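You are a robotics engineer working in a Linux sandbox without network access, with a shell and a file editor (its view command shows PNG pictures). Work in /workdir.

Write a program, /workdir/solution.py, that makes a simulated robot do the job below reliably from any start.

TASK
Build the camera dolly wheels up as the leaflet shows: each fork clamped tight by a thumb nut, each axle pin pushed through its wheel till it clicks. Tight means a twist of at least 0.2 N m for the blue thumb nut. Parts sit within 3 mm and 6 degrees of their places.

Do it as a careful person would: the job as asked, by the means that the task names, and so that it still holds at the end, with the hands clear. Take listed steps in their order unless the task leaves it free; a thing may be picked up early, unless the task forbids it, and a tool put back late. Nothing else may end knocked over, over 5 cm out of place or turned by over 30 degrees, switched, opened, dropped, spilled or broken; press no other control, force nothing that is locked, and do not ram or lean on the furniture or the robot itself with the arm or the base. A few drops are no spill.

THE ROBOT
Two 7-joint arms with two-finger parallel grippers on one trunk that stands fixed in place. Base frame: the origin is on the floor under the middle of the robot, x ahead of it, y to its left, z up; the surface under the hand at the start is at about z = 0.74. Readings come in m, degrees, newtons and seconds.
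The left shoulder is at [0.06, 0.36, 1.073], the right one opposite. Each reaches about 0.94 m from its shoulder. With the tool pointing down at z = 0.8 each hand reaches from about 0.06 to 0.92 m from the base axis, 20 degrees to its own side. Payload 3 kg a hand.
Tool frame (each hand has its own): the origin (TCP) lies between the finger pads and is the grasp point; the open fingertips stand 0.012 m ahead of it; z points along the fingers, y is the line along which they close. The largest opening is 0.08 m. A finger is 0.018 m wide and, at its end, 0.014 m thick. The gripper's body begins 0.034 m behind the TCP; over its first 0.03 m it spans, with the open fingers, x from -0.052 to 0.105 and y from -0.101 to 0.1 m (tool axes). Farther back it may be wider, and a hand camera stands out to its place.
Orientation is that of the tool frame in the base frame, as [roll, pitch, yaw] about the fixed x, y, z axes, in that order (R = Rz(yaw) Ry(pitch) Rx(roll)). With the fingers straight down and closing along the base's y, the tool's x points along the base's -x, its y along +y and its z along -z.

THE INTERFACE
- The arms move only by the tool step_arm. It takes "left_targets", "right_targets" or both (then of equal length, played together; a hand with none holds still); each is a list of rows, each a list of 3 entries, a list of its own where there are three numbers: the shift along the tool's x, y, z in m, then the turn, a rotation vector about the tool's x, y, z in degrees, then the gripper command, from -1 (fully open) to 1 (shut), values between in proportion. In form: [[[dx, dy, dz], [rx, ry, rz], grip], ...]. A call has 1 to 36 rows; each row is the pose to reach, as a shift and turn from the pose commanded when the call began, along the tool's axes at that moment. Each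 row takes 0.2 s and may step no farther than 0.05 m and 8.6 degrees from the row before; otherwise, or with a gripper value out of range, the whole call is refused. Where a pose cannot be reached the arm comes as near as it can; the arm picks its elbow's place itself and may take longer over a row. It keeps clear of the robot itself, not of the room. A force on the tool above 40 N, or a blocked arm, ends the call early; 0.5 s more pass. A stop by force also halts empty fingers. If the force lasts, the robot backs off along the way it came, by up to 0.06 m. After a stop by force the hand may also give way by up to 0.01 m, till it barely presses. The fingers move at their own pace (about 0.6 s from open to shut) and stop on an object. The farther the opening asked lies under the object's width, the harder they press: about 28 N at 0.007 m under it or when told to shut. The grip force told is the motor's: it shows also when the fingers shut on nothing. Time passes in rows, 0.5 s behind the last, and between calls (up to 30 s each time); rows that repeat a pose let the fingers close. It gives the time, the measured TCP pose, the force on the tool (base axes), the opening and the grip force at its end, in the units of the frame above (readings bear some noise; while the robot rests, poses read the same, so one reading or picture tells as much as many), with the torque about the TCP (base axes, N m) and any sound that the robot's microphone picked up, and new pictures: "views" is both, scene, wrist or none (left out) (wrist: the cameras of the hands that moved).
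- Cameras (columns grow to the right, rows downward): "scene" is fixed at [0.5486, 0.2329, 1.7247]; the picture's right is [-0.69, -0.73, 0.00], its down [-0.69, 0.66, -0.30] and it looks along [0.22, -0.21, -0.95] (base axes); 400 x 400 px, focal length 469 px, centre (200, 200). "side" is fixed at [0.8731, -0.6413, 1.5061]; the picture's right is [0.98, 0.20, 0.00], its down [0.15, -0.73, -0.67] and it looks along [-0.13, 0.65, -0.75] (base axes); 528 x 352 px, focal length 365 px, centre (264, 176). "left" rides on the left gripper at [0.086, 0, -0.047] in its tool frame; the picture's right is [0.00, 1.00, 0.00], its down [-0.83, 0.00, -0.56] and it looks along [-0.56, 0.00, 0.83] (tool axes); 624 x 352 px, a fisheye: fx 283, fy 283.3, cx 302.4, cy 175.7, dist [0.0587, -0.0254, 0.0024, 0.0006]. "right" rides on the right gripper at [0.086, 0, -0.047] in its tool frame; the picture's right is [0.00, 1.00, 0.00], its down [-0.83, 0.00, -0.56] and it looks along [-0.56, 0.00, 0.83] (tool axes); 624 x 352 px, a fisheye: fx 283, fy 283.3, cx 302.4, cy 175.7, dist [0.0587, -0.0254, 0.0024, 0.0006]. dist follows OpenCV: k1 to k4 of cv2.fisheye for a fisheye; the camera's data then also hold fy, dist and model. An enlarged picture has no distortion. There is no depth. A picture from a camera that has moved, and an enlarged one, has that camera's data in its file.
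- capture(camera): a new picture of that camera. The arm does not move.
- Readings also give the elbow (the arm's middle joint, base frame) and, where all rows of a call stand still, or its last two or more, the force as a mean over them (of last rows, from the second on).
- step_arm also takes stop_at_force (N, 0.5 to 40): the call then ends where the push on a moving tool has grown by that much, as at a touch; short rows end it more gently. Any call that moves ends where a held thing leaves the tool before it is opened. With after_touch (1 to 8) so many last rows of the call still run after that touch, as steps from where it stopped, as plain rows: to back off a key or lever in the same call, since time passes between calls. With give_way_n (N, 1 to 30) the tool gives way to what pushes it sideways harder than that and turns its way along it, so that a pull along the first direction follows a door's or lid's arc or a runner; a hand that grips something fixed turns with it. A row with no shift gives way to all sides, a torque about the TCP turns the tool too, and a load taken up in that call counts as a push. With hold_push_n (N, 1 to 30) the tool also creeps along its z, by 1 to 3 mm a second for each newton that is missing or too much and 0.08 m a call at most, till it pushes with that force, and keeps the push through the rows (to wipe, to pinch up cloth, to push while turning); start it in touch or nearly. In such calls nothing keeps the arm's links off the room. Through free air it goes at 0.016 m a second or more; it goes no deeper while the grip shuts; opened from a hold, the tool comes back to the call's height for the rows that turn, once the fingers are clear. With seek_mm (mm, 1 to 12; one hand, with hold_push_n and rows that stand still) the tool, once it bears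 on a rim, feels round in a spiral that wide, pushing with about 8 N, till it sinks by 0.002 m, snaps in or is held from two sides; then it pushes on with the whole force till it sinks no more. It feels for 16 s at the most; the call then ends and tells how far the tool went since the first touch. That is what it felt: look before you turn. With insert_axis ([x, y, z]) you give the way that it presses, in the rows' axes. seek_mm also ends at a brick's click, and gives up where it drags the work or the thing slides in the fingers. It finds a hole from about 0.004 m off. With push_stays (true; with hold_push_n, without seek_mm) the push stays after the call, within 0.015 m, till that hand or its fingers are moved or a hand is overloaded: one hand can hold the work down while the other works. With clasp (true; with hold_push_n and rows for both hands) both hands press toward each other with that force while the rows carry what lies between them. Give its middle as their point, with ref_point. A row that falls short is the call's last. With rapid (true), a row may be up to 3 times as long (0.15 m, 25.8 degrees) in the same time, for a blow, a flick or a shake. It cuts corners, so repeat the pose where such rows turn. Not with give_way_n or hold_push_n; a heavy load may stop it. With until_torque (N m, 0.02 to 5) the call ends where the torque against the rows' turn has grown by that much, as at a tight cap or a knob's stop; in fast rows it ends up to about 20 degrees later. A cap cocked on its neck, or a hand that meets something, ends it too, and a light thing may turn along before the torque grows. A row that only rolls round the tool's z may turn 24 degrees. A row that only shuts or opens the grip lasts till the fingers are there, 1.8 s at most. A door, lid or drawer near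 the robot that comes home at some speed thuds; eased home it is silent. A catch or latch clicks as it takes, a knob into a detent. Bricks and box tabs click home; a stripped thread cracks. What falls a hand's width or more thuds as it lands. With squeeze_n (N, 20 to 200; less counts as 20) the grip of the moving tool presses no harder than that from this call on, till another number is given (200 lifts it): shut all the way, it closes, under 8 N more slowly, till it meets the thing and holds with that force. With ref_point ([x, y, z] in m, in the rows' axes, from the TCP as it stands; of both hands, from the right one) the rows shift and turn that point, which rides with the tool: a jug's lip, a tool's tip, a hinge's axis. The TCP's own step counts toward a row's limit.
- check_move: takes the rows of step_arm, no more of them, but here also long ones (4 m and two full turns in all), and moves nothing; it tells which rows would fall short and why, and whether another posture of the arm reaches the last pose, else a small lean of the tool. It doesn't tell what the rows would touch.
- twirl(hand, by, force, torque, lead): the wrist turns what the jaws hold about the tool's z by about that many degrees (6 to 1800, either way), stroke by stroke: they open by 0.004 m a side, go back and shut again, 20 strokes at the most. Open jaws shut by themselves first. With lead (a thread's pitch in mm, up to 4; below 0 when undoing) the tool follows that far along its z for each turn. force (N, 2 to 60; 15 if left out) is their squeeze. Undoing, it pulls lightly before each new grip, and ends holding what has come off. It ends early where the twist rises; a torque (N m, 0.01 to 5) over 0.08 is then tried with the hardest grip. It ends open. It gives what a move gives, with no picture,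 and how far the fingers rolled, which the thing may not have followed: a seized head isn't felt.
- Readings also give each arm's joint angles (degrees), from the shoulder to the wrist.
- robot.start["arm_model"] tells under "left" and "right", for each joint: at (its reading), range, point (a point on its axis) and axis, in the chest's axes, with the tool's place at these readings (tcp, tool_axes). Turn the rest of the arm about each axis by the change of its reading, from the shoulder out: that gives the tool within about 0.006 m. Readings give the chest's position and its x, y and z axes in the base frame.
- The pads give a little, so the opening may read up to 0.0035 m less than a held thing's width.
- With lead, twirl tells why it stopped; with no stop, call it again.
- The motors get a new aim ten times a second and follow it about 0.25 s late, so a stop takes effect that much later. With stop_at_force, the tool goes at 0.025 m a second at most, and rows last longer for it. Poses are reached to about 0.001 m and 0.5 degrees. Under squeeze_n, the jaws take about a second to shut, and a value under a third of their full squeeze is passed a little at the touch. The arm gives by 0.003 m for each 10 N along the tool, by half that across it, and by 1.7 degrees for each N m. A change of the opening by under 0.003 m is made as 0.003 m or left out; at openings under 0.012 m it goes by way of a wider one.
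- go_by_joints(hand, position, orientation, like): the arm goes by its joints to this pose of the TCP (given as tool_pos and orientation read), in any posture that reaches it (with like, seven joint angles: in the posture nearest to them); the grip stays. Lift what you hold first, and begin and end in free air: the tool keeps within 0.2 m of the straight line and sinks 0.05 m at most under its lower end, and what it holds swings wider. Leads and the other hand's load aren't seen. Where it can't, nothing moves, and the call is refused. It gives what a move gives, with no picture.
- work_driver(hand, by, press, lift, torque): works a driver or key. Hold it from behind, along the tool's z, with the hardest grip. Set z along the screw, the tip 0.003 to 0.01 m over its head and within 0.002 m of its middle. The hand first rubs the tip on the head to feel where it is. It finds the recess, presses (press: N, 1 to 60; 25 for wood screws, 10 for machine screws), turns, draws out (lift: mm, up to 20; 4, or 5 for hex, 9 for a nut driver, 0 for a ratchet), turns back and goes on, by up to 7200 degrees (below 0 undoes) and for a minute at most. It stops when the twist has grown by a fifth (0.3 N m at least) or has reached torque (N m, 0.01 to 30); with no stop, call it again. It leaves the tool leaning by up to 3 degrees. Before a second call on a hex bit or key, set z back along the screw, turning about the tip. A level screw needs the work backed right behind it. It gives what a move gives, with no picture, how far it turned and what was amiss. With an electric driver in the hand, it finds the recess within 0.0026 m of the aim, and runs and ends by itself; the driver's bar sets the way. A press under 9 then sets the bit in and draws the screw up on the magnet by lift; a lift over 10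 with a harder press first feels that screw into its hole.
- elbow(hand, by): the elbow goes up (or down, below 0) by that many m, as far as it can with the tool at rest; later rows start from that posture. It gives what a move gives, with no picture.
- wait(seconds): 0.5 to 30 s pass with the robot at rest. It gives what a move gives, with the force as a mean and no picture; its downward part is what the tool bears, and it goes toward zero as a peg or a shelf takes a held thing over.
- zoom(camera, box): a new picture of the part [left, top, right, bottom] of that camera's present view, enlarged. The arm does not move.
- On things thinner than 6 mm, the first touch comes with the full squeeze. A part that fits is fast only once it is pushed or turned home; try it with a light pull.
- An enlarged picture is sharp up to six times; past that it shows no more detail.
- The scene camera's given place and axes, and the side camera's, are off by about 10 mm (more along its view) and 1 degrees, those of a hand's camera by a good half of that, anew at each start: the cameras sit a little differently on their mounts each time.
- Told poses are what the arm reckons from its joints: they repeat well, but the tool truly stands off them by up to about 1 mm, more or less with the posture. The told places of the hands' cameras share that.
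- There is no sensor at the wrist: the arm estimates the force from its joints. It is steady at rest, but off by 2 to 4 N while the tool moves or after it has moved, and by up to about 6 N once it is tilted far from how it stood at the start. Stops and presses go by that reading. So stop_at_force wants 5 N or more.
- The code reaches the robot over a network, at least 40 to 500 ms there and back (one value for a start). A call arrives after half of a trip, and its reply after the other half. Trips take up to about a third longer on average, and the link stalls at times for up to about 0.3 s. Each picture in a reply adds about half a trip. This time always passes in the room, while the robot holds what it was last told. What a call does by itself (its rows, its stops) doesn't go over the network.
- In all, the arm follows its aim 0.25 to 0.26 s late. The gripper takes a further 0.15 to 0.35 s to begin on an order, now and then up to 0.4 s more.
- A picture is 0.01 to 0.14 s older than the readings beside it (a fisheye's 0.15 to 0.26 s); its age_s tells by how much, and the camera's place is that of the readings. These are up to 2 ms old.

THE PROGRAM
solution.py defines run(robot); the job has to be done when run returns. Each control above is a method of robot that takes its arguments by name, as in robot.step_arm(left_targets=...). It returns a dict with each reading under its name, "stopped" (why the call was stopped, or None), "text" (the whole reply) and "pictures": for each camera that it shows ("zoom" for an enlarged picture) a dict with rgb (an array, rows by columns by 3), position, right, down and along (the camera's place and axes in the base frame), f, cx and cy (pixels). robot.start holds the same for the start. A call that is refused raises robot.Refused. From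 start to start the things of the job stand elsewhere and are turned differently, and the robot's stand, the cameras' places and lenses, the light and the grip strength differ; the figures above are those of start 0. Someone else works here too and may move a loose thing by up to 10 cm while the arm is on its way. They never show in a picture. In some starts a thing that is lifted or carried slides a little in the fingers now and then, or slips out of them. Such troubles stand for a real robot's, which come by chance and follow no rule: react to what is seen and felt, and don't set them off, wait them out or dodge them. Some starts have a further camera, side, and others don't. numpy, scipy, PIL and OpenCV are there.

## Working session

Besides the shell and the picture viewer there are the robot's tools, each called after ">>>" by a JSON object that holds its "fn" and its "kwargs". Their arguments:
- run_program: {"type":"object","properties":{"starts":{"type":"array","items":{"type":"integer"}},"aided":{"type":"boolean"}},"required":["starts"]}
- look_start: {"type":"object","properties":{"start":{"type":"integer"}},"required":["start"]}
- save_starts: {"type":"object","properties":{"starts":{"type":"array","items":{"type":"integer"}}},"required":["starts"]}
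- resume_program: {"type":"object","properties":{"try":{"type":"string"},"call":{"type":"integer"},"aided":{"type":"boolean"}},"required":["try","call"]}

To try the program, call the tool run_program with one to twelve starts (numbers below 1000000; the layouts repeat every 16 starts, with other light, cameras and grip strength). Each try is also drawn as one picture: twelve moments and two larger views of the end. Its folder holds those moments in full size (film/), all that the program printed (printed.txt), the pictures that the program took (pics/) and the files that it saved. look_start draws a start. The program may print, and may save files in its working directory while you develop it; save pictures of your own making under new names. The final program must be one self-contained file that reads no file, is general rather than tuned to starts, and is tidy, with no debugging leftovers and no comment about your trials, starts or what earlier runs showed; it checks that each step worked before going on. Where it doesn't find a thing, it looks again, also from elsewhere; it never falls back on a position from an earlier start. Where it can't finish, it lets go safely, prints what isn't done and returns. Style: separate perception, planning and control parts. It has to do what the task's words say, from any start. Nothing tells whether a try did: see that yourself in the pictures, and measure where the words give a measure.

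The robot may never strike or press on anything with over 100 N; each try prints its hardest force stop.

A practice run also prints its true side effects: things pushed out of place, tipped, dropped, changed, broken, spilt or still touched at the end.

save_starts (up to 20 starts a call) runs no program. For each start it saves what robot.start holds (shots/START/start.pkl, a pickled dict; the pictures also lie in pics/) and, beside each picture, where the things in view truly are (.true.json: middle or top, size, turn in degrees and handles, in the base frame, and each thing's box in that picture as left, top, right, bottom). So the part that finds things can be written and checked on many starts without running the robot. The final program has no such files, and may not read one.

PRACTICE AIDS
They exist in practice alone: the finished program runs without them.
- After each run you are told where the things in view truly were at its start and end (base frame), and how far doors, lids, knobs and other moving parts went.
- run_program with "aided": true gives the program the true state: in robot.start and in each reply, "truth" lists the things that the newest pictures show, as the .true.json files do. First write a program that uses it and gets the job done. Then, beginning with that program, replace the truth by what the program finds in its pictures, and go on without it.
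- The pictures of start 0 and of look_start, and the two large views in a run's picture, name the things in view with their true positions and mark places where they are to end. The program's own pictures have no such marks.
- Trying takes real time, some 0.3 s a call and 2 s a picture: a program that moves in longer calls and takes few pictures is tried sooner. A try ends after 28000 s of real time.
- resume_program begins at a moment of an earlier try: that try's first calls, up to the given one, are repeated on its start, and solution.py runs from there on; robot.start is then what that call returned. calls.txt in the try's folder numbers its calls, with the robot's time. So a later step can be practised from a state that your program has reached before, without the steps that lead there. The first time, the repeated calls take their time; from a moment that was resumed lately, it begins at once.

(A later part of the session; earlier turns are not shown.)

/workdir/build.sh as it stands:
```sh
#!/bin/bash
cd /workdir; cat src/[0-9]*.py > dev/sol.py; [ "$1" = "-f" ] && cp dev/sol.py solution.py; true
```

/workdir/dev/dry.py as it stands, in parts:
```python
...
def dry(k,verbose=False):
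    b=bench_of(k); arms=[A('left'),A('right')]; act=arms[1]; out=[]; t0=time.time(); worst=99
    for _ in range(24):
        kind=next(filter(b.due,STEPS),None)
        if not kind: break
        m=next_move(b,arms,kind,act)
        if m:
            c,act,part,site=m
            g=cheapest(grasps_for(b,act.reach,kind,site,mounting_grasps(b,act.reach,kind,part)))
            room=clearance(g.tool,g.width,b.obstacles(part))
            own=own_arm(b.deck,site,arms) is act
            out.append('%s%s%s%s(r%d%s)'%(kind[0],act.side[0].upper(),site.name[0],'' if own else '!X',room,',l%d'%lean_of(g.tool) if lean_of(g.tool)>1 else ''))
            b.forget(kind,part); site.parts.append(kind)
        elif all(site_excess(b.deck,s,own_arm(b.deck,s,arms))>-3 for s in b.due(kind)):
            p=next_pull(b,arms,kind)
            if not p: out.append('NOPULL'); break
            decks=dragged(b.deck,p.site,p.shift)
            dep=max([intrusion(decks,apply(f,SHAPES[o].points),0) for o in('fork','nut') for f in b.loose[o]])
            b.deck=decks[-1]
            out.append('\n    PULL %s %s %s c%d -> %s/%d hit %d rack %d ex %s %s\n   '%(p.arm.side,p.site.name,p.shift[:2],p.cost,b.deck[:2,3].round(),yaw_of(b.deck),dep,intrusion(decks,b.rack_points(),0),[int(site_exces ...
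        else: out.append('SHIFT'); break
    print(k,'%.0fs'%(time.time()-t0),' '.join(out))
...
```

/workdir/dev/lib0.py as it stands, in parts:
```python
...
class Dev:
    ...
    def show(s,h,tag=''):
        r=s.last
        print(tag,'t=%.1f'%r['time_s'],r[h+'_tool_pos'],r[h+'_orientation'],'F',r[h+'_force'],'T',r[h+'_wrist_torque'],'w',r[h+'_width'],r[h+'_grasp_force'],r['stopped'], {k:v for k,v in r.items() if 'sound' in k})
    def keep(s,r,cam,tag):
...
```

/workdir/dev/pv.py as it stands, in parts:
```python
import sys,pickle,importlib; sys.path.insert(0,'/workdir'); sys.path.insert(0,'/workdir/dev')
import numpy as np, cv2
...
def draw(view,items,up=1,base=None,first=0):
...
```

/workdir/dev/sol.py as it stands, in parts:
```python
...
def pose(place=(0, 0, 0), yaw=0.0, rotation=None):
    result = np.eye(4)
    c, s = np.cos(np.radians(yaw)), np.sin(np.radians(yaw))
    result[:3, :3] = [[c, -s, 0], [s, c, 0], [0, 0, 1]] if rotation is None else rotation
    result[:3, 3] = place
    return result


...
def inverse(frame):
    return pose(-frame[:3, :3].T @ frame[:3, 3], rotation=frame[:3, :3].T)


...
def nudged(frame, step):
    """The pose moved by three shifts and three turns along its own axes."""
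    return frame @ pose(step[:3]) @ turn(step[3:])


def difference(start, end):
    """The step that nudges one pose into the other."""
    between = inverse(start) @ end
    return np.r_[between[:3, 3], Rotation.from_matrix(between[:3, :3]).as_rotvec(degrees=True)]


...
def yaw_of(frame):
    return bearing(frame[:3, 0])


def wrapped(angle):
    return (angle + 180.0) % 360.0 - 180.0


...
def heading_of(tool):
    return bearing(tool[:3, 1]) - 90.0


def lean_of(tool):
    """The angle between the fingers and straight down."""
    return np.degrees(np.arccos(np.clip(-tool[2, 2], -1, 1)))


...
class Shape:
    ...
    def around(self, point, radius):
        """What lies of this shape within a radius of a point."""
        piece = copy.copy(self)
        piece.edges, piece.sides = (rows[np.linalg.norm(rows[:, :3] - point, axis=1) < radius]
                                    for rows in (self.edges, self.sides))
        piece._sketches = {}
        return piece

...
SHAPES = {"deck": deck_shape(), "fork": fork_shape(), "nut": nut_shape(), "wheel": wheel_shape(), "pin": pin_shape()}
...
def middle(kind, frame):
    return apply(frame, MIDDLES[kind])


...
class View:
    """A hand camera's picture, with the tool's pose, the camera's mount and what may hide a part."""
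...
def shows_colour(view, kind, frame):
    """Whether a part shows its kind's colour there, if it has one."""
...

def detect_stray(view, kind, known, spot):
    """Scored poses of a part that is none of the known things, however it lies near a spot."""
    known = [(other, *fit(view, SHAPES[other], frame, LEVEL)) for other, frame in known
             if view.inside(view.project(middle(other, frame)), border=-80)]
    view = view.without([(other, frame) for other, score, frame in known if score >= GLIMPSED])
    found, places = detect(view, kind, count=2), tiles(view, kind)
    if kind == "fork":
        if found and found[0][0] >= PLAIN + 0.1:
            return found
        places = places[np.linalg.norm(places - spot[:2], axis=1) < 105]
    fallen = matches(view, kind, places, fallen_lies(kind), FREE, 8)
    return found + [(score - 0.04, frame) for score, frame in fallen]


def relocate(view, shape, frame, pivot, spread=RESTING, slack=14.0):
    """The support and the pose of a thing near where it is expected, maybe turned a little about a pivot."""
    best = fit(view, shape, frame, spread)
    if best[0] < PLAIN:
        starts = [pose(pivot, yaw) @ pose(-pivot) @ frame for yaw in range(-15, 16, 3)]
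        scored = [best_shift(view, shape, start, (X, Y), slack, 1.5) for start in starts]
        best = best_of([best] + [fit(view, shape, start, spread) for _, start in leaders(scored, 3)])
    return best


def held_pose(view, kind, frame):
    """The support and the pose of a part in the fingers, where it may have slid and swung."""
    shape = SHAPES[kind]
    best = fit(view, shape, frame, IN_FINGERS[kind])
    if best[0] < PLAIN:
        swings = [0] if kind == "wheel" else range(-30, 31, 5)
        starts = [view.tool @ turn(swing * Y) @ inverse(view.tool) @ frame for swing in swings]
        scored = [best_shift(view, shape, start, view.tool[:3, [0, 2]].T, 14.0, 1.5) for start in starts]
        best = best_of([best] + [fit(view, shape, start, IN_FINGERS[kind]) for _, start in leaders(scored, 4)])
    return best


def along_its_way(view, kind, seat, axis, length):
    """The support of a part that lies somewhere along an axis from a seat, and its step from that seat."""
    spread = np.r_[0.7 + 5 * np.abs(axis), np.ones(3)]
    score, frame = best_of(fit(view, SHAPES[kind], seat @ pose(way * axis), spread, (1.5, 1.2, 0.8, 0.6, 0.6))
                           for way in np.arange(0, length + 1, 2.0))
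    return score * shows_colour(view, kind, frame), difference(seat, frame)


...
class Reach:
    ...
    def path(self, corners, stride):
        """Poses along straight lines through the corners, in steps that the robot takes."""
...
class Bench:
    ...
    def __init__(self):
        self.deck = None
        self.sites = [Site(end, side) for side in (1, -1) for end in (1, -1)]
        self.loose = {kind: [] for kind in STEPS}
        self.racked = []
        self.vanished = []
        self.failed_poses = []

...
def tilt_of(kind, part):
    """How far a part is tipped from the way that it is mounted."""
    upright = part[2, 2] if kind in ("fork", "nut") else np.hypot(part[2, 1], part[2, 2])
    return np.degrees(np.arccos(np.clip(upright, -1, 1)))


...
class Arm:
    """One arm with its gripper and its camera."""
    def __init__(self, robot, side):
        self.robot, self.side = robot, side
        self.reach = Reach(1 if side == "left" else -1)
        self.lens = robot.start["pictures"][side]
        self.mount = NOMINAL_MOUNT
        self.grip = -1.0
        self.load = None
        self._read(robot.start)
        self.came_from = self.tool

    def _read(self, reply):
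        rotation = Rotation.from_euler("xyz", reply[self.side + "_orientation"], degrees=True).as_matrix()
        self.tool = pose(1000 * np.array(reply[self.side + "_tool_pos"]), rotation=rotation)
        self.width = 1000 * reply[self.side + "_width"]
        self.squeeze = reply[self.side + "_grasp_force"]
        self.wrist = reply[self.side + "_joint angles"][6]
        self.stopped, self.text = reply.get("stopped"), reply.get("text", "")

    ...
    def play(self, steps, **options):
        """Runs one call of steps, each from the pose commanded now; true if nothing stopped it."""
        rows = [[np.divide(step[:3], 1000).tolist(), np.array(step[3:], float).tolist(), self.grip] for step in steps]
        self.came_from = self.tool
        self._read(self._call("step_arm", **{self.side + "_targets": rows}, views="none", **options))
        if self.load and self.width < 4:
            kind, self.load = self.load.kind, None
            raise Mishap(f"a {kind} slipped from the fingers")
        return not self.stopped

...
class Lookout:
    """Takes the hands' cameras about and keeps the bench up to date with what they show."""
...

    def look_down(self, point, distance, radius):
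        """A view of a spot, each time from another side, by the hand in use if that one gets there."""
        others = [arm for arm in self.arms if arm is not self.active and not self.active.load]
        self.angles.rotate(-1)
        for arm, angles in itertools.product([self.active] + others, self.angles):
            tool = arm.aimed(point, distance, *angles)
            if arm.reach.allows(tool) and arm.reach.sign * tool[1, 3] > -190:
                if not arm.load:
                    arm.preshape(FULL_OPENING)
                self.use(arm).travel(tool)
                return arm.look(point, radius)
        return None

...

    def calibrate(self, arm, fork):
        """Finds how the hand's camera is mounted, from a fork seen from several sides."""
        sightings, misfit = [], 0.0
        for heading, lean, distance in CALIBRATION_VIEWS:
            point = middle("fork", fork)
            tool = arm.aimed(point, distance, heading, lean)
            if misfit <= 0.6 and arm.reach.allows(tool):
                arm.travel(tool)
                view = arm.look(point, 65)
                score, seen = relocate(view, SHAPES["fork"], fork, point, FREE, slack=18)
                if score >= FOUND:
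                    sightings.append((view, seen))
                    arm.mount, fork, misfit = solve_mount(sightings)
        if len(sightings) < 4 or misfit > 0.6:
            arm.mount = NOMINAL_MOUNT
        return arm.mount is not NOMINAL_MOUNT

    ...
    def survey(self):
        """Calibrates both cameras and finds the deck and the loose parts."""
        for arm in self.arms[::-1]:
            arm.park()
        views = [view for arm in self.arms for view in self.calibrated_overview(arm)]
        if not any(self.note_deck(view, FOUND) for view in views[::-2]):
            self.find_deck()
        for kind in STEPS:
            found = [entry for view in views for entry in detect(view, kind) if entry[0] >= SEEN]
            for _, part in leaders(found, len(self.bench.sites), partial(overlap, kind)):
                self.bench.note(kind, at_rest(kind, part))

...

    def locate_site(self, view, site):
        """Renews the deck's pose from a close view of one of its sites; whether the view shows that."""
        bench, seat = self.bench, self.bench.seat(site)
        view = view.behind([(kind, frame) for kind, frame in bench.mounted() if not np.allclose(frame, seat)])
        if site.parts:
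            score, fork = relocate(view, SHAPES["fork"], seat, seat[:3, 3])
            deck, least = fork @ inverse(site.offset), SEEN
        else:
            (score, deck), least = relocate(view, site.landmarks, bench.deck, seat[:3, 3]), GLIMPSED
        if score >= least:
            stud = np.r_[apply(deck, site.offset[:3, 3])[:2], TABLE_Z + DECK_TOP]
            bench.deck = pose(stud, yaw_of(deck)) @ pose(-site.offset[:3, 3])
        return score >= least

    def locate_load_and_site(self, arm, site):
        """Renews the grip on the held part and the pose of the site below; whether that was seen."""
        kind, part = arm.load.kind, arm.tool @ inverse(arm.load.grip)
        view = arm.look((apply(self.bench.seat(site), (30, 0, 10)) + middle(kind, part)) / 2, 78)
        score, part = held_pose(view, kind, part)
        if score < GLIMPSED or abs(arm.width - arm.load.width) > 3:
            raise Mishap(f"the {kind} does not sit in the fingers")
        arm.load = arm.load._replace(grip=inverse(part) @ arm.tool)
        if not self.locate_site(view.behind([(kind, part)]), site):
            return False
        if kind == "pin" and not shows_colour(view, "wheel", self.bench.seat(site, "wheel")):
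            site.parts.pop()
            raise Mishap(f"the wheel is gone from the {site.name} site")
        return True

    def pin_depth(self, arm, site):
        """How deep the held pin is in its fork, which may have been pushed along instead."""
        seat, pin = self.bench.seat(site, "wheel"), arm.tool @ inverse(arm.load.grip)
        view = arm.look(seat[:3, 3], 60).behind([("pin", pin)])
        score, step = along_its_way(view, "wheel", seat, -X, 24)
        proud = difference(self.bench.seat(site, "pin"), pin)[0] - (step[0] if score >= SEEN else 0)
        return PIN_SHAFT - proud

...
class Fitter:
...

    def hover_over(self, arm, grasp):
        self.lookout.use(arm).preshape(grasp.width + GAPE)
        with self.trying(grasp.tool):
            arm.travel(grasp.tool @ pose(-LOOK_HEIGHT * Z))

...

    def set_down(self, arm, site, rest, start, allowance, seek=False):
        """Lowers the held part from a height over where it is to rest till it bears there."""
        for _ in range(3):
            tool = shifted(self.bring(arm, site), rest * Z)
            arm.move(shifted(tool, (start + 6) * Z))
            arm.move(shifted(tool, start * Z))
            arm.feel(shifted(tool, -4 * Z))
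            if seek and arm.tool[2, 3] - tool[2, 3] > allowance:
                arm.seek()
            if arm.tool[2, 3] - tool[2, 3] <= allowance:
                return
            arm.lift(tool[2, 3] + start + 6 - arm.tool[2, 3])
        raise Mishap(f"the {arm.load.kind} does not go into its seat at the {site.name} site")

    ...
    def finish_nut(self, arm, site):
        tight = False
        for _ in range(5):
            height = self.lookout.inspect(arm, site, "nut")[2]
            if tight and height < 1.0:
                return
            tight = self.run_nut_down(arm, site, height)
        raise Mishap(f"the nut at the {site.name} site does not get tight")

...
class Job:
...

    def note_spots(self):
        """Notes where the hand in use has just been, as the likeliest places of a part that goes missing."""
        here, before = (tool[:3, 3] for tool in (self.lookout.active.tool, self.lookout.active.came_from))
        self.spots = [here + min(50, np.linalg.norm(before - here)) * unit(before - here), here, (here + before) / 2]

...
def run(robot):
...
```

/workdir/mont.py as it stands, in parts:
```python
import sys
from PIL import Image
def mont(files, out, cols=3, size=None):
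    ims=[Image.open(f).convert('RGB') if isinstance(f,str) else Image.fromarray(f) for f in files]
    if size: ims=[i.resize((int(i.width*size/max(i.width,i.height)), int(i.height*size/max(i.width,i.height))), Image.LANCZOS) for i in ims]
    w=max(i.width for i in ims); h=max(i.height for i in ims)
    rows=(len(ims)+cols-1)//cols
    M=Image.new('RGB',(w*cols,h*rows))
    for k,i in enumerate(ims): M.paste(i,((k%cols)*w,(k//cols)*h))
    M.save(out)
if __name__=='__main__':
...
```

```bash
cd /workdir && cat > dev/harness.py <<'E'
"""Development wrapper: logs calls, fits and overlays of the program in dev/sol.py."""
import sys,time,pickle,os,re,traceback; sys.path.insert(0,'/workdir/dev'); sys.path.insert(0,'/workdir')
import numpy as np, cv2
np.set_printoptions(precision=1,suppress=True,linewidth=200)
def shape_key(S,shape):
    for k,s in S.SHAPES.items():
        if s is shape: return k
    return 'marks' if len(shape.rods) else 'gripper'
def state_of(job):
    b=job.bench
    return dict(deck=b.deck,sites=[(s.parts,s.begun) for s in b.sites],loose=b.loose,racked=b.racked,vanished=b.vanished,failed_poses=b.failed_poses,
        mounts=[a.mount for a in job.arms],grips=[a.grip for a in job.arms],active=job.arms.index(job.lookout.active),spots=job.spots)
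def restore(job,d):
    b=job.bench; b.deck,b.loose,b.racked,b.vanished,b.failed_poses=(d[k] for k in('deck','loose','racked','vanished','failed_poses'))
    for s,(p,g) in zip(b.sites,d['sites']): s.parts,s.begun=p,g
    for a,m,g in zip(job.arms,d['mounts'],d['grips']): a.mount,a.grip=m,g
    job.lookout.active=job.arms[d['active']]; job.spots=d['spots']
def install(S, robot, n0=0):
    from pv import draw
    log=open('log.txt','w'); st=dict(t=0,n=n0,pic=0,t0=time.time(),depth=0); recs=[]
    def L(*a): print('%6.1f #%d'%(st['t'],st['n']),*a,file=log,flush=True)
    S.L=L; S.st=st
    class R:
        start=robot.start; Refused=robot.Refused
        def __getattr__(s,name):
            f=getattr(robot,name)
            def call(**kw):
                try: r=f(**kw)
                except robot.Refused as e: L('REFUSED',name,e); raise
                st['n']+=1; st['t']=r.get('time_s',st['t'])
                if 'truth' in r: st['truth']=r['truth']
                if name!='zoom':
                    h='left' if 'left_targets' in kw or kw.get('hand')=='left' else 'right'; rows=kw.get(h+'_targets',[])
                    extra=[l for l in r['text'].split('\n') if not l.startswith(('right_','left_','chest','time_s')) and 'joints allow' not in l and not l.startswith('stopped in row')]
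                    stop=re.sub(r'stopped in row (\d+) \(\w+ hand\): the force on the tool changed.*',r'TOUCH\1',r['stopped'] or '')
                    opts=' '.join('%s=%s'%(k,v) for k,v in kw.items() if k not in('views','left_targets','right_targets','hand'))
                    o=r[h+'_orientation']; T=S.pose(rotation=S.Rotation.from_euler('xyz',o,degrees=True).as_matrix())
                    L('   ',('' if name=='step_arm' else name+' ')+h[0],len(rows),opts,np.array(r[h+'_tool_pos'])*1000,'hd%.0f/%.0f'%(S.wrapped(S.heading_of(T)),S.lean_of(T)),'F',np.array(r[h+'_force']),'Tz',r[h+'_wrist_torque'][2],'w%.1f/%.0f'%(r[h+'_width']*1000,r[h+'_grasp_force']),'j7',r[h+'_joint angles'][6],stop,' | '.join(extra))
                return r
            return call
    os.makedirs('ov',exist_ok=True); os.makedirs('states',exist_ok=True)
    look=S.Arm.look
    def look2(s,*a,**k):
        v=look(s,*a,**k); st['pic']+=1; v.idx=st['pic']; v.shared=dict(n=0,im=None); v.width=s.width
        cv2.imwrite('ov/%03d.png'%v.idx,v.rgb[...,::-1]); return v
    S.Arm.look=look2
    def wrap(name):
        f=getattr(S,name)
        def g(view,what,*a,**k):
            t=time.time(); st['depth']+=1
            try: r=f(view,what,*a,**k)
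            finally: st['depth']-=1
            if st['depth']: return r
            kind=what if isinstance(what,str) else shape_key(S,what); shape=S.SHAPES[what] if isinstance(what,str) else what
            if name.startswith('detect'):
                L(name,'p%d'%view.idx,kind,'%.1fs'%(time.time()-t),' '.join('%.2f%s/%d/t%d'%(s,S.middle(kind,x),S.yaw_of(x),S.tilt_of(kind,x)) for s,x in r)); new=[x for s,x in r if s>.4]
            elif name=='along_its_way':
                L(name,'p%d'%view.idx,kind,'%.2f'%r[0],r[1]); new=[S.nudged(a[0],r[1])]
            else:
                L(name,'p%d'%view.idx,kind,'%.2f'%r[0],S.difference(a[0],r[1]),'at',r[1][:3,3],'%.1f'%S.yaw_of(r[1]),'' if kind not in S.COLOUR_SPOTS else 'col%d'%S.shows_colour(view,kind,r[1])); new=[r[1]]
            recs.append(dict(name=name,idx=view.idx,kind=kind,shape=None if kind in S.SHAPES else (shape.edges,shape.sides),args=a,kw=k,result=r,lens={k:v for k,v in view.lens.items() if k!='rgb'},tool=view.tool,camera=view.camera,width=view.width,
                blockers=[(shape_key(S,sh),fr) for sh,fr in view.blockers[1:]]))
            im=draw(view,[(shape,x) for x in new],base=view.shared['im'],first=view.shared['n']); view.shared['n']+=len(new); view.shared['im']=im
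            cv2.imwrite('ov/%03d.jpg'%view.idx,im[...,::-1]); return r
        setattr(S,name,g)
    for n in('detect','detect_stray','relocate','held_pose','along_its_way'): wrap(n)
    sm=S.solve_mount
    def sm2(x):
        r=sm(x); L('mount',np.round(S.difference(S.NOMINAL_MOUNT,r[0]),2).tolist(),'%.2f'%r[2]); return r
    S.solve_mount=sm2
    def show(x):
        if isinstance(x,np.ndarray): return x[:3,3] if x.shape==(4,4) else x
        if isinstance(x,S.Pull): return '%s %s %s'%(x.arm.side,x.site.name,x.shift)
        if isinstance(x,float): return '%.1f'%x
        return getattr(x,'side',getattr(x,'name',x if isinstance(x,(str,int)) else ''))
    def trace(C,name):
        f=getattr(C,name)
        def g(s,*a,**k):
            if name=='advance':
                pickle.dump(state_of(s),open('states/%d.pkl'%st['n'],'wb')); pickle.dump(recs,open('recs.pkl','wb'))
                L('==== advance',[len(x.parts) for x in s.bench.sites],'deck',s.bench.deck[:2,3],'%.1f'%S.yaw_of(s.bench.deck))
            else: L('==',name,*[show(x) for x in a])
            try: r=f(s,*a,**k)
            except S.Mishap as e:
                if not getattr(e,'told',0): L('!!',name,e); e.told=1
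                raise
            if name in('pin_depth','run_nut_down','calibrate','search'): L('->',name,r)
            return r
        setattr(C,name,g)
    for C in(S.Job,S.Fitter,S.Lookout):
        for n in list(vars(C)):
            if not n.startswith('_') and n not in('use','trying','note_spots','note_deck','locate_site','locate_load_and_site','hover_over','set_down','finish','look_down','refind','inspect','take','grab'): trace(C,n)
    def done():
        L('END real %.0fs pics %d'%(time.time()-st['t0'],st['pic'])); pickle.dump(recs,open('recs.pkl','wb'))
    return R(),done
def go(robot,resume=None,patch=None):
    """resume: path of a state file named by its call number."""
    import sol as S
    r,done=install(S,robot,int(os.path.basename(resume)[:-4]) if resume else 0)
    if resume:
        init=S.Job.__init__; lens=pickle.load(open('/workdir/shots/0/start.pkl','rb'))['pictures']
        def init2(s,robot): init(s,robot); restore(s,pickle.load(open(resume,'rb')))
        S.Job.__init__=init2; S.Lookout.survey=lambda s:None
        pics=robot.start.setdefault('pictures',{})
        for side in('left','right'):
            if side not in pics: pics[side]=lens[side]
    if patch: patch(S)
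    try: S.run(r)
    except Exception: S.L(traceback.format_exc()); raise
    finally: done()
E
cat > dev/replay.py <<'E'
from pv import *
import glob
def load(run):
    d=glob.glob('/workdir/runs/%s*'%run)[0]
    return d,pickle.load(open(d+'/recs.pkl','rb'))
def view_of(d,r,blockers=True):
    pic=dict(r['lens']); pic['rgb']=np.ascontiguousarray(cv2.imread(d+'/ov/%03d.png'%r['idx'])[...,::-1])
    v=View(pic,r['tool'],inverse(r['tool'])@r['camera'],r['width'])
    if blockers: v.blockers+=[(SHAPES[k],f) for k,f in r['blockers']]
    return v
def shape_of(r):
    if r.get('shape') is None: return SHAPES[r['kind']]
    s=SHAPES['deck'].around((0,0,0),1); s.edges,s.sides=r['shape']; return s
E
cat > lg.sh <<'E'
#!/bin/bash
# lg.sh RUN from to : compact log
sed -n "${2:-1},${3:-99999}p" /workdir/runs/$1*/log.txt | sed -E 's/stop_at_force=([0-9]+)\.?0?/sf\1/; s/the commanded pose is now the measured one//; s/ +/ /g; s/\[ /[/g' | cut -c1-${W:-190}
E
cat dev/wrapper.py; ./build.sh; cp dev/wrapper.py solution.py; ls runs; ls runs/016*; cat runs/016*/calls.txt | head -5; python3 -c "
import sys; sys.path.insert(0,'dev'); import harness, sol"
```

```text
import sys; sys.path.insert(0,'/workdir/dev')
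import harness
def run(robot): harness.go(robot)
002_start1
003_start0
004_start0
005_start0
006_start0
007_start0
008_start0
009_start0
010_start0
011_start0
012_start0
013_start0
014_start0
015_start16
015_start17
015_start18
015_start19
015_start20
015_start21
015_start22
015_start23
015_start24
015_start25
015_start26
015_start27
016_start16
calls.txt
film
film.png
log.txt
ov
pics
printed.txt
recs.pkl
solution.py
1 3.0 s step_arm
2 5.2 s step_arm
3 7.4 s step_arm
4 7.5 s zoom
5 10.1 s step_arm
```

>>> {"fn": "run_program", "kwargs": {"starts": [32,35,36,45]}}

```text
start 32: the program ran to its end; ended at 1267 s after 592 calls; force stops 0; side effects: none; picture: runs/017_start32/film.png
truly, at the start (base frame, m): dolly deck middle [0.801, -0.048, 0.75], turned -111.0 degrees; wheel fork middle [0.615, 0.029, 0.761], turned 96.0 degrees; dolly wheel middle [0.864, 0.289, 0.771], turned -153.0 degrees; wheel fork middle [0.62, 0.159, 0.761], turned 80.0 degrees; dolly wheel middle [0.886, 0.244, 0.771], turned -153.0 degrees; wheel fork middle [0.605, -0.089, 0.761], turned -111.0 degrees; dolly wheel middle [0.858, -0.282, 0.771], turned -153.0 degrees; wheel fork middle [0.624, -0.21, 0.761], turned -105.0 degrees; dolly wheel middle [0.881, -0.326, 0.771], turned -153.0 degrees; blue thumb nut middle [0.699, 0.16, 0.748], turned -117.0 degrees; axle pin middle [0.775, 0.221, 0.756], turned -125.0 degrees; blue thumb nut middle [0.687, 0.239, 0.748], turned -118.0 degrees; axle pin middle [0.813, 0.239, 0.756], turned -125.0 degrees; blue thumb nut middle [0.653, -0.375, 0.748], turned -97.0 degrees; axle pin middle [0.774, -0.358, 0.756], turned -124.0 degrees; blue thumb nut middle [0.666, -0.294, 0.748], turned -106.0 degrees
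truly, at the end (base frame, m): dolly deck middle [0.665, -0.048, 0.75], turned -84.0 degrees; wheel fork middle [0.598, 0.024, 0.769], turned -82.0 degrees; dolly wheel middle [0.595, 0.05, 0.78], turned -175.0 degrees; wheel fork middle [0.717, 0.036, 0.769], turned -84.0 degrees; dolly wheel middle [0.714, 0.062, 0.78], turned -174.0 degrees; wheel fork middle [0.614, -0.132, 0.769], turned 95.0 degrees; dolly wheel middle [0.617, -0.158, 0.78], turned 7.0 degrees; wheel fork middle [0.733, -0.119, 0.769], turned 94.0 degrees; dolly wheel middle [0.736, -0.145, 0.78], turned -173.0 degrees; blue thumb nut middle [0.72, 0.008, 0.761], turned -76.0 degrees; axle pin middle [0.595, 0.057, 0.78], turned -178.0 degrees; blue thumb nut middle [0.601, -0.004, 0.761], turned -120.0 degrees; axle pin middle [0.714, 0.069, 0.78], turned 7.0 degrees; blue thumb nut middle [0.611, -0.104, 0.761], turned 76.0 degrees; axle pin middle [0.618, -0.165, 0.78], turned -173.0 degrees; blue thumb nut middle [0.73, -0.092, 0.761], turned 60.0 degrees

start 35: the program ran to its end; ended at 1391 s after 595 calls; force stops 0; side effects: none; picture: runs/017_start35/film.png
truly, at the start (base frame, m): dolly deck middle [0.787, -0.02, 0.75], turned -76.0 degrees; wheel fork middle [0.604, 0.033, 0.761], turned 88.0 degrees; dolly wheel middle [0.919, 0.227, 0.771], turned 168.0 degrees; wheel fork middle [0.618, 0.162, 0.761], turned 98.0 degrees; dolly wheel middle [0.908, 0.178, 0.771], turned 168.0 degrees; wheel fork middle [0.615, -0.099, 0.761], turned -80.0 degrees; dolly wheel middle [0.857, -0.303, 0.771], turned 159.0 degrees; wheel fork middle [0.632, -0.208, 0.761], turned -88.0 degrees; dolly wheel middle [0.839, -0.35, 0.771], turned 159.0 degrees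; blue thumb nut middle [0.721, 0.287, 0.748], turned -72.0 degrees; axle pin middle [0.807, 0.231, 0.756], turned -164.0 degrees; blue thumb nut middle [0.697, 0.16, 0.748], turned -85.0 degrees; axle pin middle [0.848, 0.221, 0.756], turned -164.0 degrees; blue thumb nut middle [0.635, -0.362, 0.748], turned -98.0 degrees; axle pin middle [0.744, -0.291, 0.756], turned -172.0 degrees; blue thumb nut middle [0.605, -0.289, 0.748], turned -120.0 degrees
truly, at the end (base frame, m): dolly deck middle [0.681, -0.027, 0.75], turned -97.0 degrees; wheel fork middle [0.63, 0.058, 0.769], turned -96.0 degrees; dolly wheel middle [0.752, 0.071, 0.78], turned 174.0 degrees; wheel fork middle [0.75, 0.044, 0.769], turned -97.0 degrees; dolly wheel middle [0.634, 0.085, 0.78], turned 173.0 degrees; wheel fork middle [0.613, -0.097, 0.769], turned 83.0 degrees; dolly wheel middle [0.729, -0.137, 0.78], turned -7.0 degrees; wheel fork middle [0.732, -0.111, 0.769], turned 82.0 degrees; dolly wheel middle [0.61, -0.123, 0.78], turned -6.0 degrees; blue thumb nut middle [0.627, 0.03, 0.761], turned -88.0 degrees; axle pin middle [0.635, 0.091, 0.78], turned 171.0 degrees; blue thumb nut middle [0.747, 0.016, 0.761], turned -15.0 degrees; axle pin middle [0.753, 0.077, 0.781], turned -7.0 degrees; blue thumb nut middle [0.616, -0.069, 0.761], turned -18.0 degrees; axle pin middle [0.609, -0.13, 0.78], turned 172.0 degrees; blue thumb nut middle [0.735, -0.083, 0.761], turned 4.0 degrees
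Looking again: a nut slipped from the fingers.
Looking again: a nut slipped from the fingers.
Looking again: the wheel does not lie in its fork at the far right site.

start 36: the program ran to its end; ended at 1372 s after 637 calls; force stops 0; side effects: none; picture: runs/017_start36/film.png
truly, at the start (base frame, m): dolly deck middle [0.809, -0.071, 0.75], turned -94.0 degrees; wheel fork middle [0.634, 0.027, 0.761], turned 82.0 degrees; dolly wheel middle [0.848, 0.251, 0.771], turned -165.0 degrees; wheel fork middle [0.649, 0.143, 0.761], turned 63.0 degrees; dolly wheel middle [0.859, 0.202, 0.771], turned -165.0 degrees; wheel fork middle [0.67, -0.088, 0.761], turned -95.0 degrees; dolly wheel middle [0.875, -0.299, 0.771], turned 177.0 degrees; wheel fork middle [0.641, -0.207, 0.761], turned -117.0 degrees; dolly wheel middle [0.873, -0.349, 0.771], turned 177.0 degrees; blue thumb nut middle [0.644, 0.291, 0.748], turned -64.0 degrees; axle pin middle [0.746, 0.204, 0.756], turned -137.0 degrees; blue thumb nut middle [0.627, 0.227, 0.748], turned -77.0 degrees; axle pin middle [0.787, 0.214, 0.756], turned -137.0 degrees; blue thumb nut middle [0.708, -0.395, 0.748], turned -97.0 degrees; axle pin middle [0.764, -0.324, 0.756], turned -153.0 degrees; blue thumb nut middle [0.704, -0.302, 0.748], turned -101.0 degrees
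truly, at the end (base frame, m): dolly deck middle [0.671, -0.036, 0.75], turned -97.0 degrees; wheel fork middle [0.622, 0.049, 0.769], turned -97.0 degrees; dolly wheel middle [0.626, 0.075, 0.78], turned -9.0 degrees; wheel fork middle [0.74, 0.034, 0.769], turned -97.0 degrees; dolly wheel middle [0.743, 0.059, 0.78], turned -7.0 degrees; wheel fork middle [0.602, -0.106, 0.769], turned 82.0 degrees; dolly wheel middle [0.718, -0.148, 0.78], turned -19.0 degrees; wheel fork middle [0.721, -0.122, 0.769], turned 82.0 degrees; dolly wheel middle [0.6, -0.133, 0.78], turned 175.0 degrees; blue thumb nut middle [0.737, 0.006, 0.761], turned -85.0 degrees; axle pin middle [0.627, 0.082, 0.78], turned 169.0 degrees; blue thumb nut middle [0.618, 0.021, 0.761], turned -88.0 degrees; axle pin middle [0.744, 0.066, 0.78], turned -6.0 degrees; blue thumb nut middle [0.605, -0.078, 0.761], turned 67.0 degrees; axle pin middle [0.717, -0.154, 0.781], turned 179.0 degrees; blue thumb nut middle [0.724, -0.094, 0.761], turned 115.0 degrees
Looking again: no nut is seen at the far right site.
Looking again: the fingers met something on the way to a nut.

start 45: the program ran to its end; ended at 1205 s after 573 calls; force stops 0; side effects: none; picture: runs/017_start45/film.png
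truly, at the start (base frame, m): dolly deck middle [0.763, -0.013, 0.75], turned -90.0 degrees; wheel fork middle [0.609, 0.011, 0.761], turned 99.0 degrees; dolly wheel middle [0.911, 0.25, 0.771], turned -163.0 degrees; wheel fork middle [0.619, 0.122, 0.761], turned 69.0 degrees; dolly wheel middle [0.925, 0.202, 0.771], turned -163.0 degrees; wheel fork middle [0.618, -0.104, 0.761], turned -84.0 degrees; dolly wheel middle [0.861, -0.254, 0.771], turned -172.0 degrees; wheel fork middle [0.631, -0.208, 0.761], turned -79.0 degrees; dolly wheel middle [0.869, -0.304, 0.771], turned -172.0 degrees; blue thumb nut middle [0.711, 0.311, 0.748], turned -87.0 degrees; axle pin middle [0.811, 0.199, 0.756], turned -135.0 degrees; blue thumb nut middle [0.704, 0.157, 0.748], turned -94.0 degrees; axle pin middle [0.852, 0.21, 0.756], turned -135.0 degrees; blue thumb nut middle [0.697, -0.395, 0.748], turned -93.0 degrees; axle pin middle [0.757, -0.299, 0.756], turned -143.0 degrees; blue thumb nut middle [0.634, -0.301, 0.748], turned -71.0 degrees
truly, at the end (base frame, m): dolly deck middle [0.696, -0.038, 0.75], turned -76.0 degrees; wheel fork middle [0.619, 0.024, 0.769], turned -75.0 degrees; dolly wheel middle [0.613, 0.049, 0.78], turned -166.0 degrees; wheel fork middle [0.736, 0.052, 0.769], turned -78.0 degrees; dolly wheel middle [0.73, 0.078, 0.78], turned 12.0 degrees; wheel fork middle [0.657, -0.128, 0.769], turned 103.0 degrees; dolly wheel middle [0.664, -0.155, 0.78], turned -165.0 degrees; wheel fork middle [0.773, -0.099, 0.769], turned 102.0 degrees; dolly wheel middle [0.779, -0.124, 0.78], turned -166.0 degrees; blue thumb nut middle [0.626, -0.004, 0.761], turned -81.0 degrees; axle pin middle [0.611, 0.056, 0.78], turned -167.0 degrees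; blue thumb nut middle [0.743, 0.025, 0.761], turned -41.0 degrees; axle pin middle [0.728, 0.084, 0.781], turned 6.0 degrees; blue thumb nut middle [0.65, -0.101, 0.761], turned 73.0 degrees; axle pin middle [0.666, -0.16, 0.78], turned 15.0 degrees; blue thumb nut middle [0.767, -0.072, 0.761], turned 38.0 degrees
Looking again: the left arm fell short of its aim.
Looking again: a wheel slipped from the fingers.
```

View /workdir/runs/017_start36/film.png

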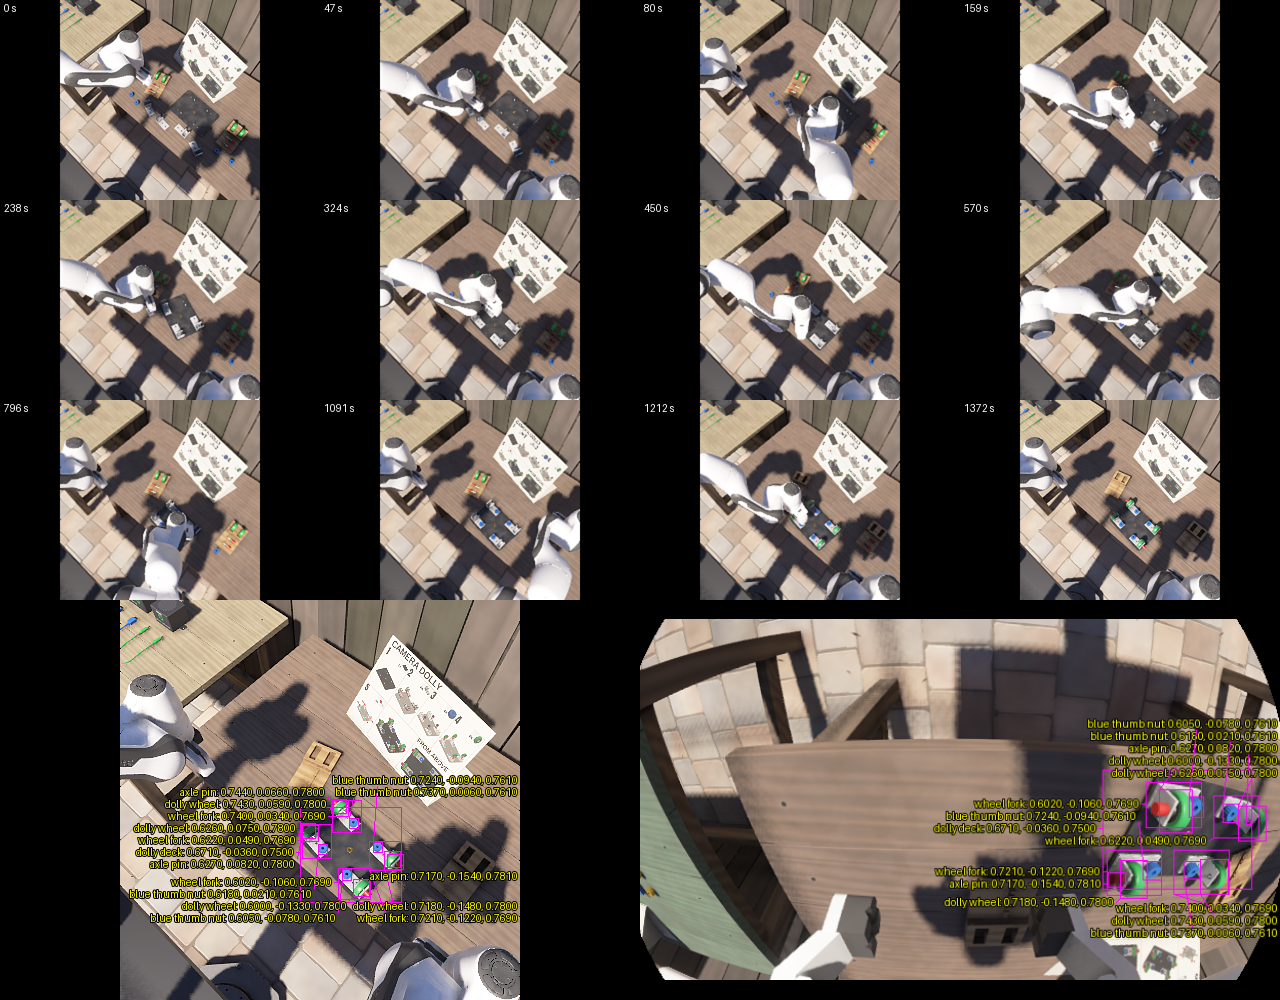

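```bash
cd /workdir; for s in 32 35 36 45; do echo "--- $s"; cat runs/017_start$s/printed.txt; tail -1 runs/017_start$s/log.txt; grep -c snap runs/017_start$s/log.txt; grep -E "twirl|heard|seek" runs/017_start$s/log.txt | sed -E 's/ +/ /g' | cut -c1-330; done
```

```text
--- 32
1266.7 #592 END real 2330s pics 87
4
 178.6 #74 l 2 hold_push_n=8.0 seek_mm=3 [784.3 71.2 778.4] hd158/1 F [0.8 0. 1.2] Tz 0.02 w30.0/21 j7 -172.1 stopped in row 2 (left hand): it sank and bears again, or is held from two sides; the commanded pose is now the measured one the left tool went since the first touch: [0.0007, 0.0004, -0.0027]
 396.8 #179 twirl l 0 by=60 force=60 torque=0.22 [606.2 -14.9 774.9] hd-163/0 F [ 1.3 -1.4 0.7] Tz -0.24 w38.5/0 j7 -108.3 fingers rolled: 60.0 | strokes: 1
 429.4 #193 twirl l 0 by=60 force=60 torque=0.22 [604.2 -14.2 775. ] hd-164/0 F [-0.2 -2.7 0. ] Tz -0.04 w38.5/0 j7 -107.7 fingers rolled: 60.0 | strokes: 1
 470.7 #207 twirl l 0 by=60 force=60 torque=0.22 [603.1 -12.1 774.3] hd-165/0 F [ 0.3 -1. -0.5] Tz 0.01 w39.0/0 j7 -109.3 fingers rolled: 60.0 | strokes: 3
 508.2 #221 twirl l 0 by=60 force=60 torque=0.22 [601.4 -11. 774.6] hd-110/0 F [ 0. 1.2 -0.7] Tz -0.06 w39.0/0 j7 -56.7 the twist at the wrist rose to the torque asked for fingers rolled: 1.0 | strokes: 2 | stopped: the twist at the wrist rose to the torque asked for
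 643.3 #280 twirl l 0 by=60 force=60 torque=0.22 [717.6 8.6 774.1] hd-109/0 F [0.1 0.7 0.4] Tz -0.18 w39.0/0 j7 -67.6 the twist at the wrist rose to the torque asked for fingers rolled: 2.0 | strokes: 2 | stopped: the twist at the wrist rose to the torque asked for
 792.0 #346 twirl r 0 by=60 force=60 torque=0.22 [ 614.2 -107.9 773.9] hd-19/0 F [ 0.3 1.3 -0.3] Tz -0.01 w39.0/0 j7 28.5 fingers rolled: 60.0 | strokes: 1
 828.4 #360 twirl r 0 by=60 force=60 torque=0.22 [ 614.4 -107.3 774.2] hd42/0 F [-1.6 2.2 -2.1] Tz 0.02 w39.0/0 j7 -30.0 the twist at the wrist rose to the torque asked for fingers rolled: 2.0 | strokes: 2 | stopped: the twist at the wrist rose to the torque asked for
 973.5 #424 twirl r 0 by=60 force=60 torque=0.22 [732.4 -90.2 775.4] hd25/0 F [-1.4 4. 2.8] Tz 0.08 w38.5/0 j7 -15.9 the twist at the wrist rose to the torque asked for fingers rolled: 2.0 | strokes: 2 | stopped: the twist at the wrist rose to the torque asked for
1109.4 #508 l 9 [592.5 61.7 796.3] hd-174/0 F [-3.6 12.8 4.8] Tz -0.24 w47.3/21 j7 -113.9 heard: snap
1155.7 #533 l 9 [712.5 77.4 796.4] hd-175/0 F [-1.8 7.5 0.9] Tz 0.01 w47.5/21 j7 -127.9 heard: snap
1208.8 #560 r 9 [ 619.2 -164.6 796.3] hd-172/1 F [-2.1 -7.5 0.7] Tz 0.23 w47.5/21 j7 -169.0 heard: snap
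1253.8 #585 r 9 [ 738. -154.8 796.2] hd-173/0 F [-2.4 -6.2 -1.2] Tz 0.13 w47.5/21 j7 -170.4 heard: snap
--- 35
Looking again: a nut slipped from the fingers.
Looking again: a nut slipped from the fingers.
Looking again: the wheel does not lie in its fork at the far right site.
1390.7 #595 END real 2423s pics 93
4
 409.8 #168 twirl l 0 by=60 force=60 torque=0.22 [627.6 29.4 774.2] hd-110/0 F [-1. 0.3 -1.1] Tz -0.1 w38.8/0 j7 -58.8 the twist at the wrist rose to the torque asked for fingers rolled: 1.0 | strokes: 2 | stopped: the twist at the wrist rose to the torque asked for
 584.8 #240 twirl r 0 by=60 force=60 torque=0.22 [618.1 -71.9 774. ] hd59/0 F [ 0. -0.4 2.7] Tz 0.15 w38.8/0 j7 -31.6 the twist at the wrist rose to the torque asked for fingers rolled: 1.0 | strokes: 2 | stopped: the twist at the wrist rose to the torque asked for
 781.3 #315 twirl r 0 by=60 force=60 torque=0.22 [737.7 -83.2 773.6] hd36/0 F [-0.5 -0.5 1.7] Tz 0.08 w39.5/0 j7 -17.5 the twist at the wrist rose to the torque asked for fingers rolled: 2.0 | strokes: 2 | stopped: the twist at the wrist rose to the torque asked for
 959.9 #389 twirl l 0 by=60 force=60 torque=0.22 [746.8 16.2 774.4] hd-96/0 F [ 0.9 0.3 -0.4] Tz -0.02 w38.8/0 j7 -62.9 the twist at the wrist rose to the torque asked for fingers rolled: 1.0 | strokes: 2 | stopped: the twist at the wrist rose to the torque asked for
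1204.5 #507 r 9 [ 608.5 -137.2 796.5] hd174/1 F [-5.6 -9.2 6.7] Tz 0.16 w47.1/42 j7 -134.1 heard: snap
1262.4 #534 l 9 [632.8 94.1 796.8] hd173/1 F [-3.5 10.7 2.6] Tz -0.21 w47.1/42 j7 -145.8 heard: snap
1319.2 #561 r 9 [ 725.8 -149.1 796.3] hd174/1 F [-5.2 -6.8 4.4] Tz 0.06 w47.1/42 j7 -136.2 heard: snap
1375.5 #588 l 9 [753.3 79.7 796.1] hd175/0 F [-1.1 7.1 2.7] Tz -0.18 w47.1/42 j7 -148.9 heard: snap
--- 36
Looking again: no nut is seen at the far right site.
Looking again: the fingers met something on the way to a nut.
1371.9 #637 END real 2480s pics 100
4
 174.1 #69 l 2 hold_push_n=8.0 seek_mm=3 [757. 37.7 778. ] hd175/0 F [-1.5 -0.2 -1.5] Tz 0.04 w29.9/33 j7 -150.6 stopped in row 2 (left hand): it sank and bears again, or is held from two sides; the commanded pose is now the measured one the left tool went since the first touch: [-0.0008, -0.001, -0.0023]
 485.7 #208 twirl l 0 by=60 force=60 torque=0.22 [619. 20. 775.] hd-121/0 F [-0.3 -1. 1.3] Tz 0.11 w38.5/0 j7 -66.0 the twist at the wrist rose to the torque asked for fingers rolled: 2.0 | strokes: 2 | stopped: the twist at the wrist rose to the torque asked for
 637.7 #276 twirl l 0 by=60 force=60 torque=0.22 [738.7 7.2 774. ] hd-118/0 F [-0.2 -1.4 -0.3] Tz 0.0 w38.8/0 j7 -76.4 the twist at the wrist rose to the torque asked for fingers rolled: 2.0 | strokes: 2 | stopped: the twist at the wrist rose to the torque asked for
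 795.7 #346 twirl r 0 by=60 force=60 torque=0.22 [607.2 -78.4 773.9] hd32/0 F [ 1.6 -0.8 -0.9] Tz -0.22 w38.8/0 j7 -6.8 the twist at the wrist rose to the torque asked for fingers rolled: 23.0 | strokes: 2 | stopped: the twist at the wrist rose to the torque asked for
1084.3 #469 twirl r 0 by=60 force=60 torque=0.22 [725.5 -93.3 774.2] hd53/0 F [ 0.5 -1.4 0. ] Tz -0.11 w38.5/0 j7 -22.9 the twist at the wrist rose to the torque asked for fingers rolled: 1.0 | strokes: 2 | stopped: the twist at the wrist rose to the torque asked for
1219.4 #553 l 9 [628.5 89.7 796.7] hd171/1 F [-4.1 11.4 6.4] Tz -0.2 w47.2/33 j7 -139.1 heard: snap
1263.8 #578 l 9 [746.7 76.8 795.9] hd173/1 F [-3.3 7.8 2.5] Tz -0.04 w47.2/33 j7 -148.8 heard: snap
1315.1 #605 r 9 [ 598.8 -138.6 796.7] hd175/1 F [ -3.4 -12.8 3.6] Tz -0.04 w47.2/33 j7 -134.0 heard: snap
1359.5 #630 r 9 [ 717.6 -156.8 796.1] hd175/0 F [-4.8 -9. 2.1] Tz -0.02 w47.2/33 j7 -142.4 heard: snap
--- 45
Looking again: the left arm fell short of its aim.
Looking again: a wheel slipped from the fingers.
1204.9 #573 END real 2247s pics 84
4
 223.9 #103 r 2 hold_push_n=8.0 seek_mm=3 [ 791.1 -123.3 777.9] hd-163/1 F [-0.8 -1.1 -1. ] Tz -0.12 w30.0/29 j7 -172.6 stopped in row 2 (right hand): it sank and bears again, or is held from two sides; the commanded pose is now the measured one the right tool went since the first touch: [-0.0004, -0.0007, -0.0021]
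 372.5 #169 twirl r 0 by=60 force=60 torque=0.22 [ 658.1 -105.3 774.4] hd42/0 F [-1. 3.9 -1.5] Tz 0.07 w38.6/0 j7 -31.9 the twist at the wrist rose to the torque asked for fingers rolled: 2.0 | strokes: 2 | stopped: the twist at the wrist rose to the torque asked for
 516.1 #233 twirl r 0 by=60 force=60 torque=0.22 [771.7 -73.9 774.6] hd42/0 F [ 0.2 1.3 -1.3] Tz 0.12 w38.9/0 j7 -26.6 the twist at the wrist rose to the torque asked for fingers rolled: 1.0 | strokes: 2 | stopped: the twist at the wrist rose to the torque asked for
 652.9 #293 twirl l 0 by=60 force=60 torque=0.22 [627.2 -9.3 773.7] hd-110/0 F [ 0.2 0.3 -0.8] Tz -0.05 w38.9/0 j7 -62.9 the twist at the wrist rose to the torque asked for fingers rolled: 1.0 | strokes: 2 | stopped: the twist at the wrist rose to the torque asked for
 794.2 #356 twirl l 0 by=60 force=60 torque=0.22 [742.6 21.6 774.7] hd-103/0 F [ 1.6 -0.5 1.3] Tz -0.17 w39.1/0 j7 -66.8 the twist at the wrist rose to the torque asked for fingers rolled: 2.0 | strokes: 2 | stopped: the twist at the wrist rose to the torque asked for
1045.6 #487 l 9 [609.8 58.1 796.5] hd-166/0 F [-2.1 4.6 0.2] Tz -0.16 w47.3/29 j7 -128.9 heard: snap
1096.8 #514 r 9 [ 665.1 -163.6 796.3] hd-164/0 F [-1.3 -4.7 -0.6] Tz 0.12 w47.3/29 j7 -172.6 heard: snap
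1141.6 #539 r 9 [ 781.8 -137.8 796.2] hd-165/1 F [-0.4 -6.2 0.8] Tz -0.07 w47.5/29 j7 -174.3 heard: snap
1192.8 #566 l 9 [727.5 86.9 796.2] hd-166/1 F [-4.9 8.4 2.9] Tz -0.29 w47.3/29 j7 -130.1 heard: snap
```

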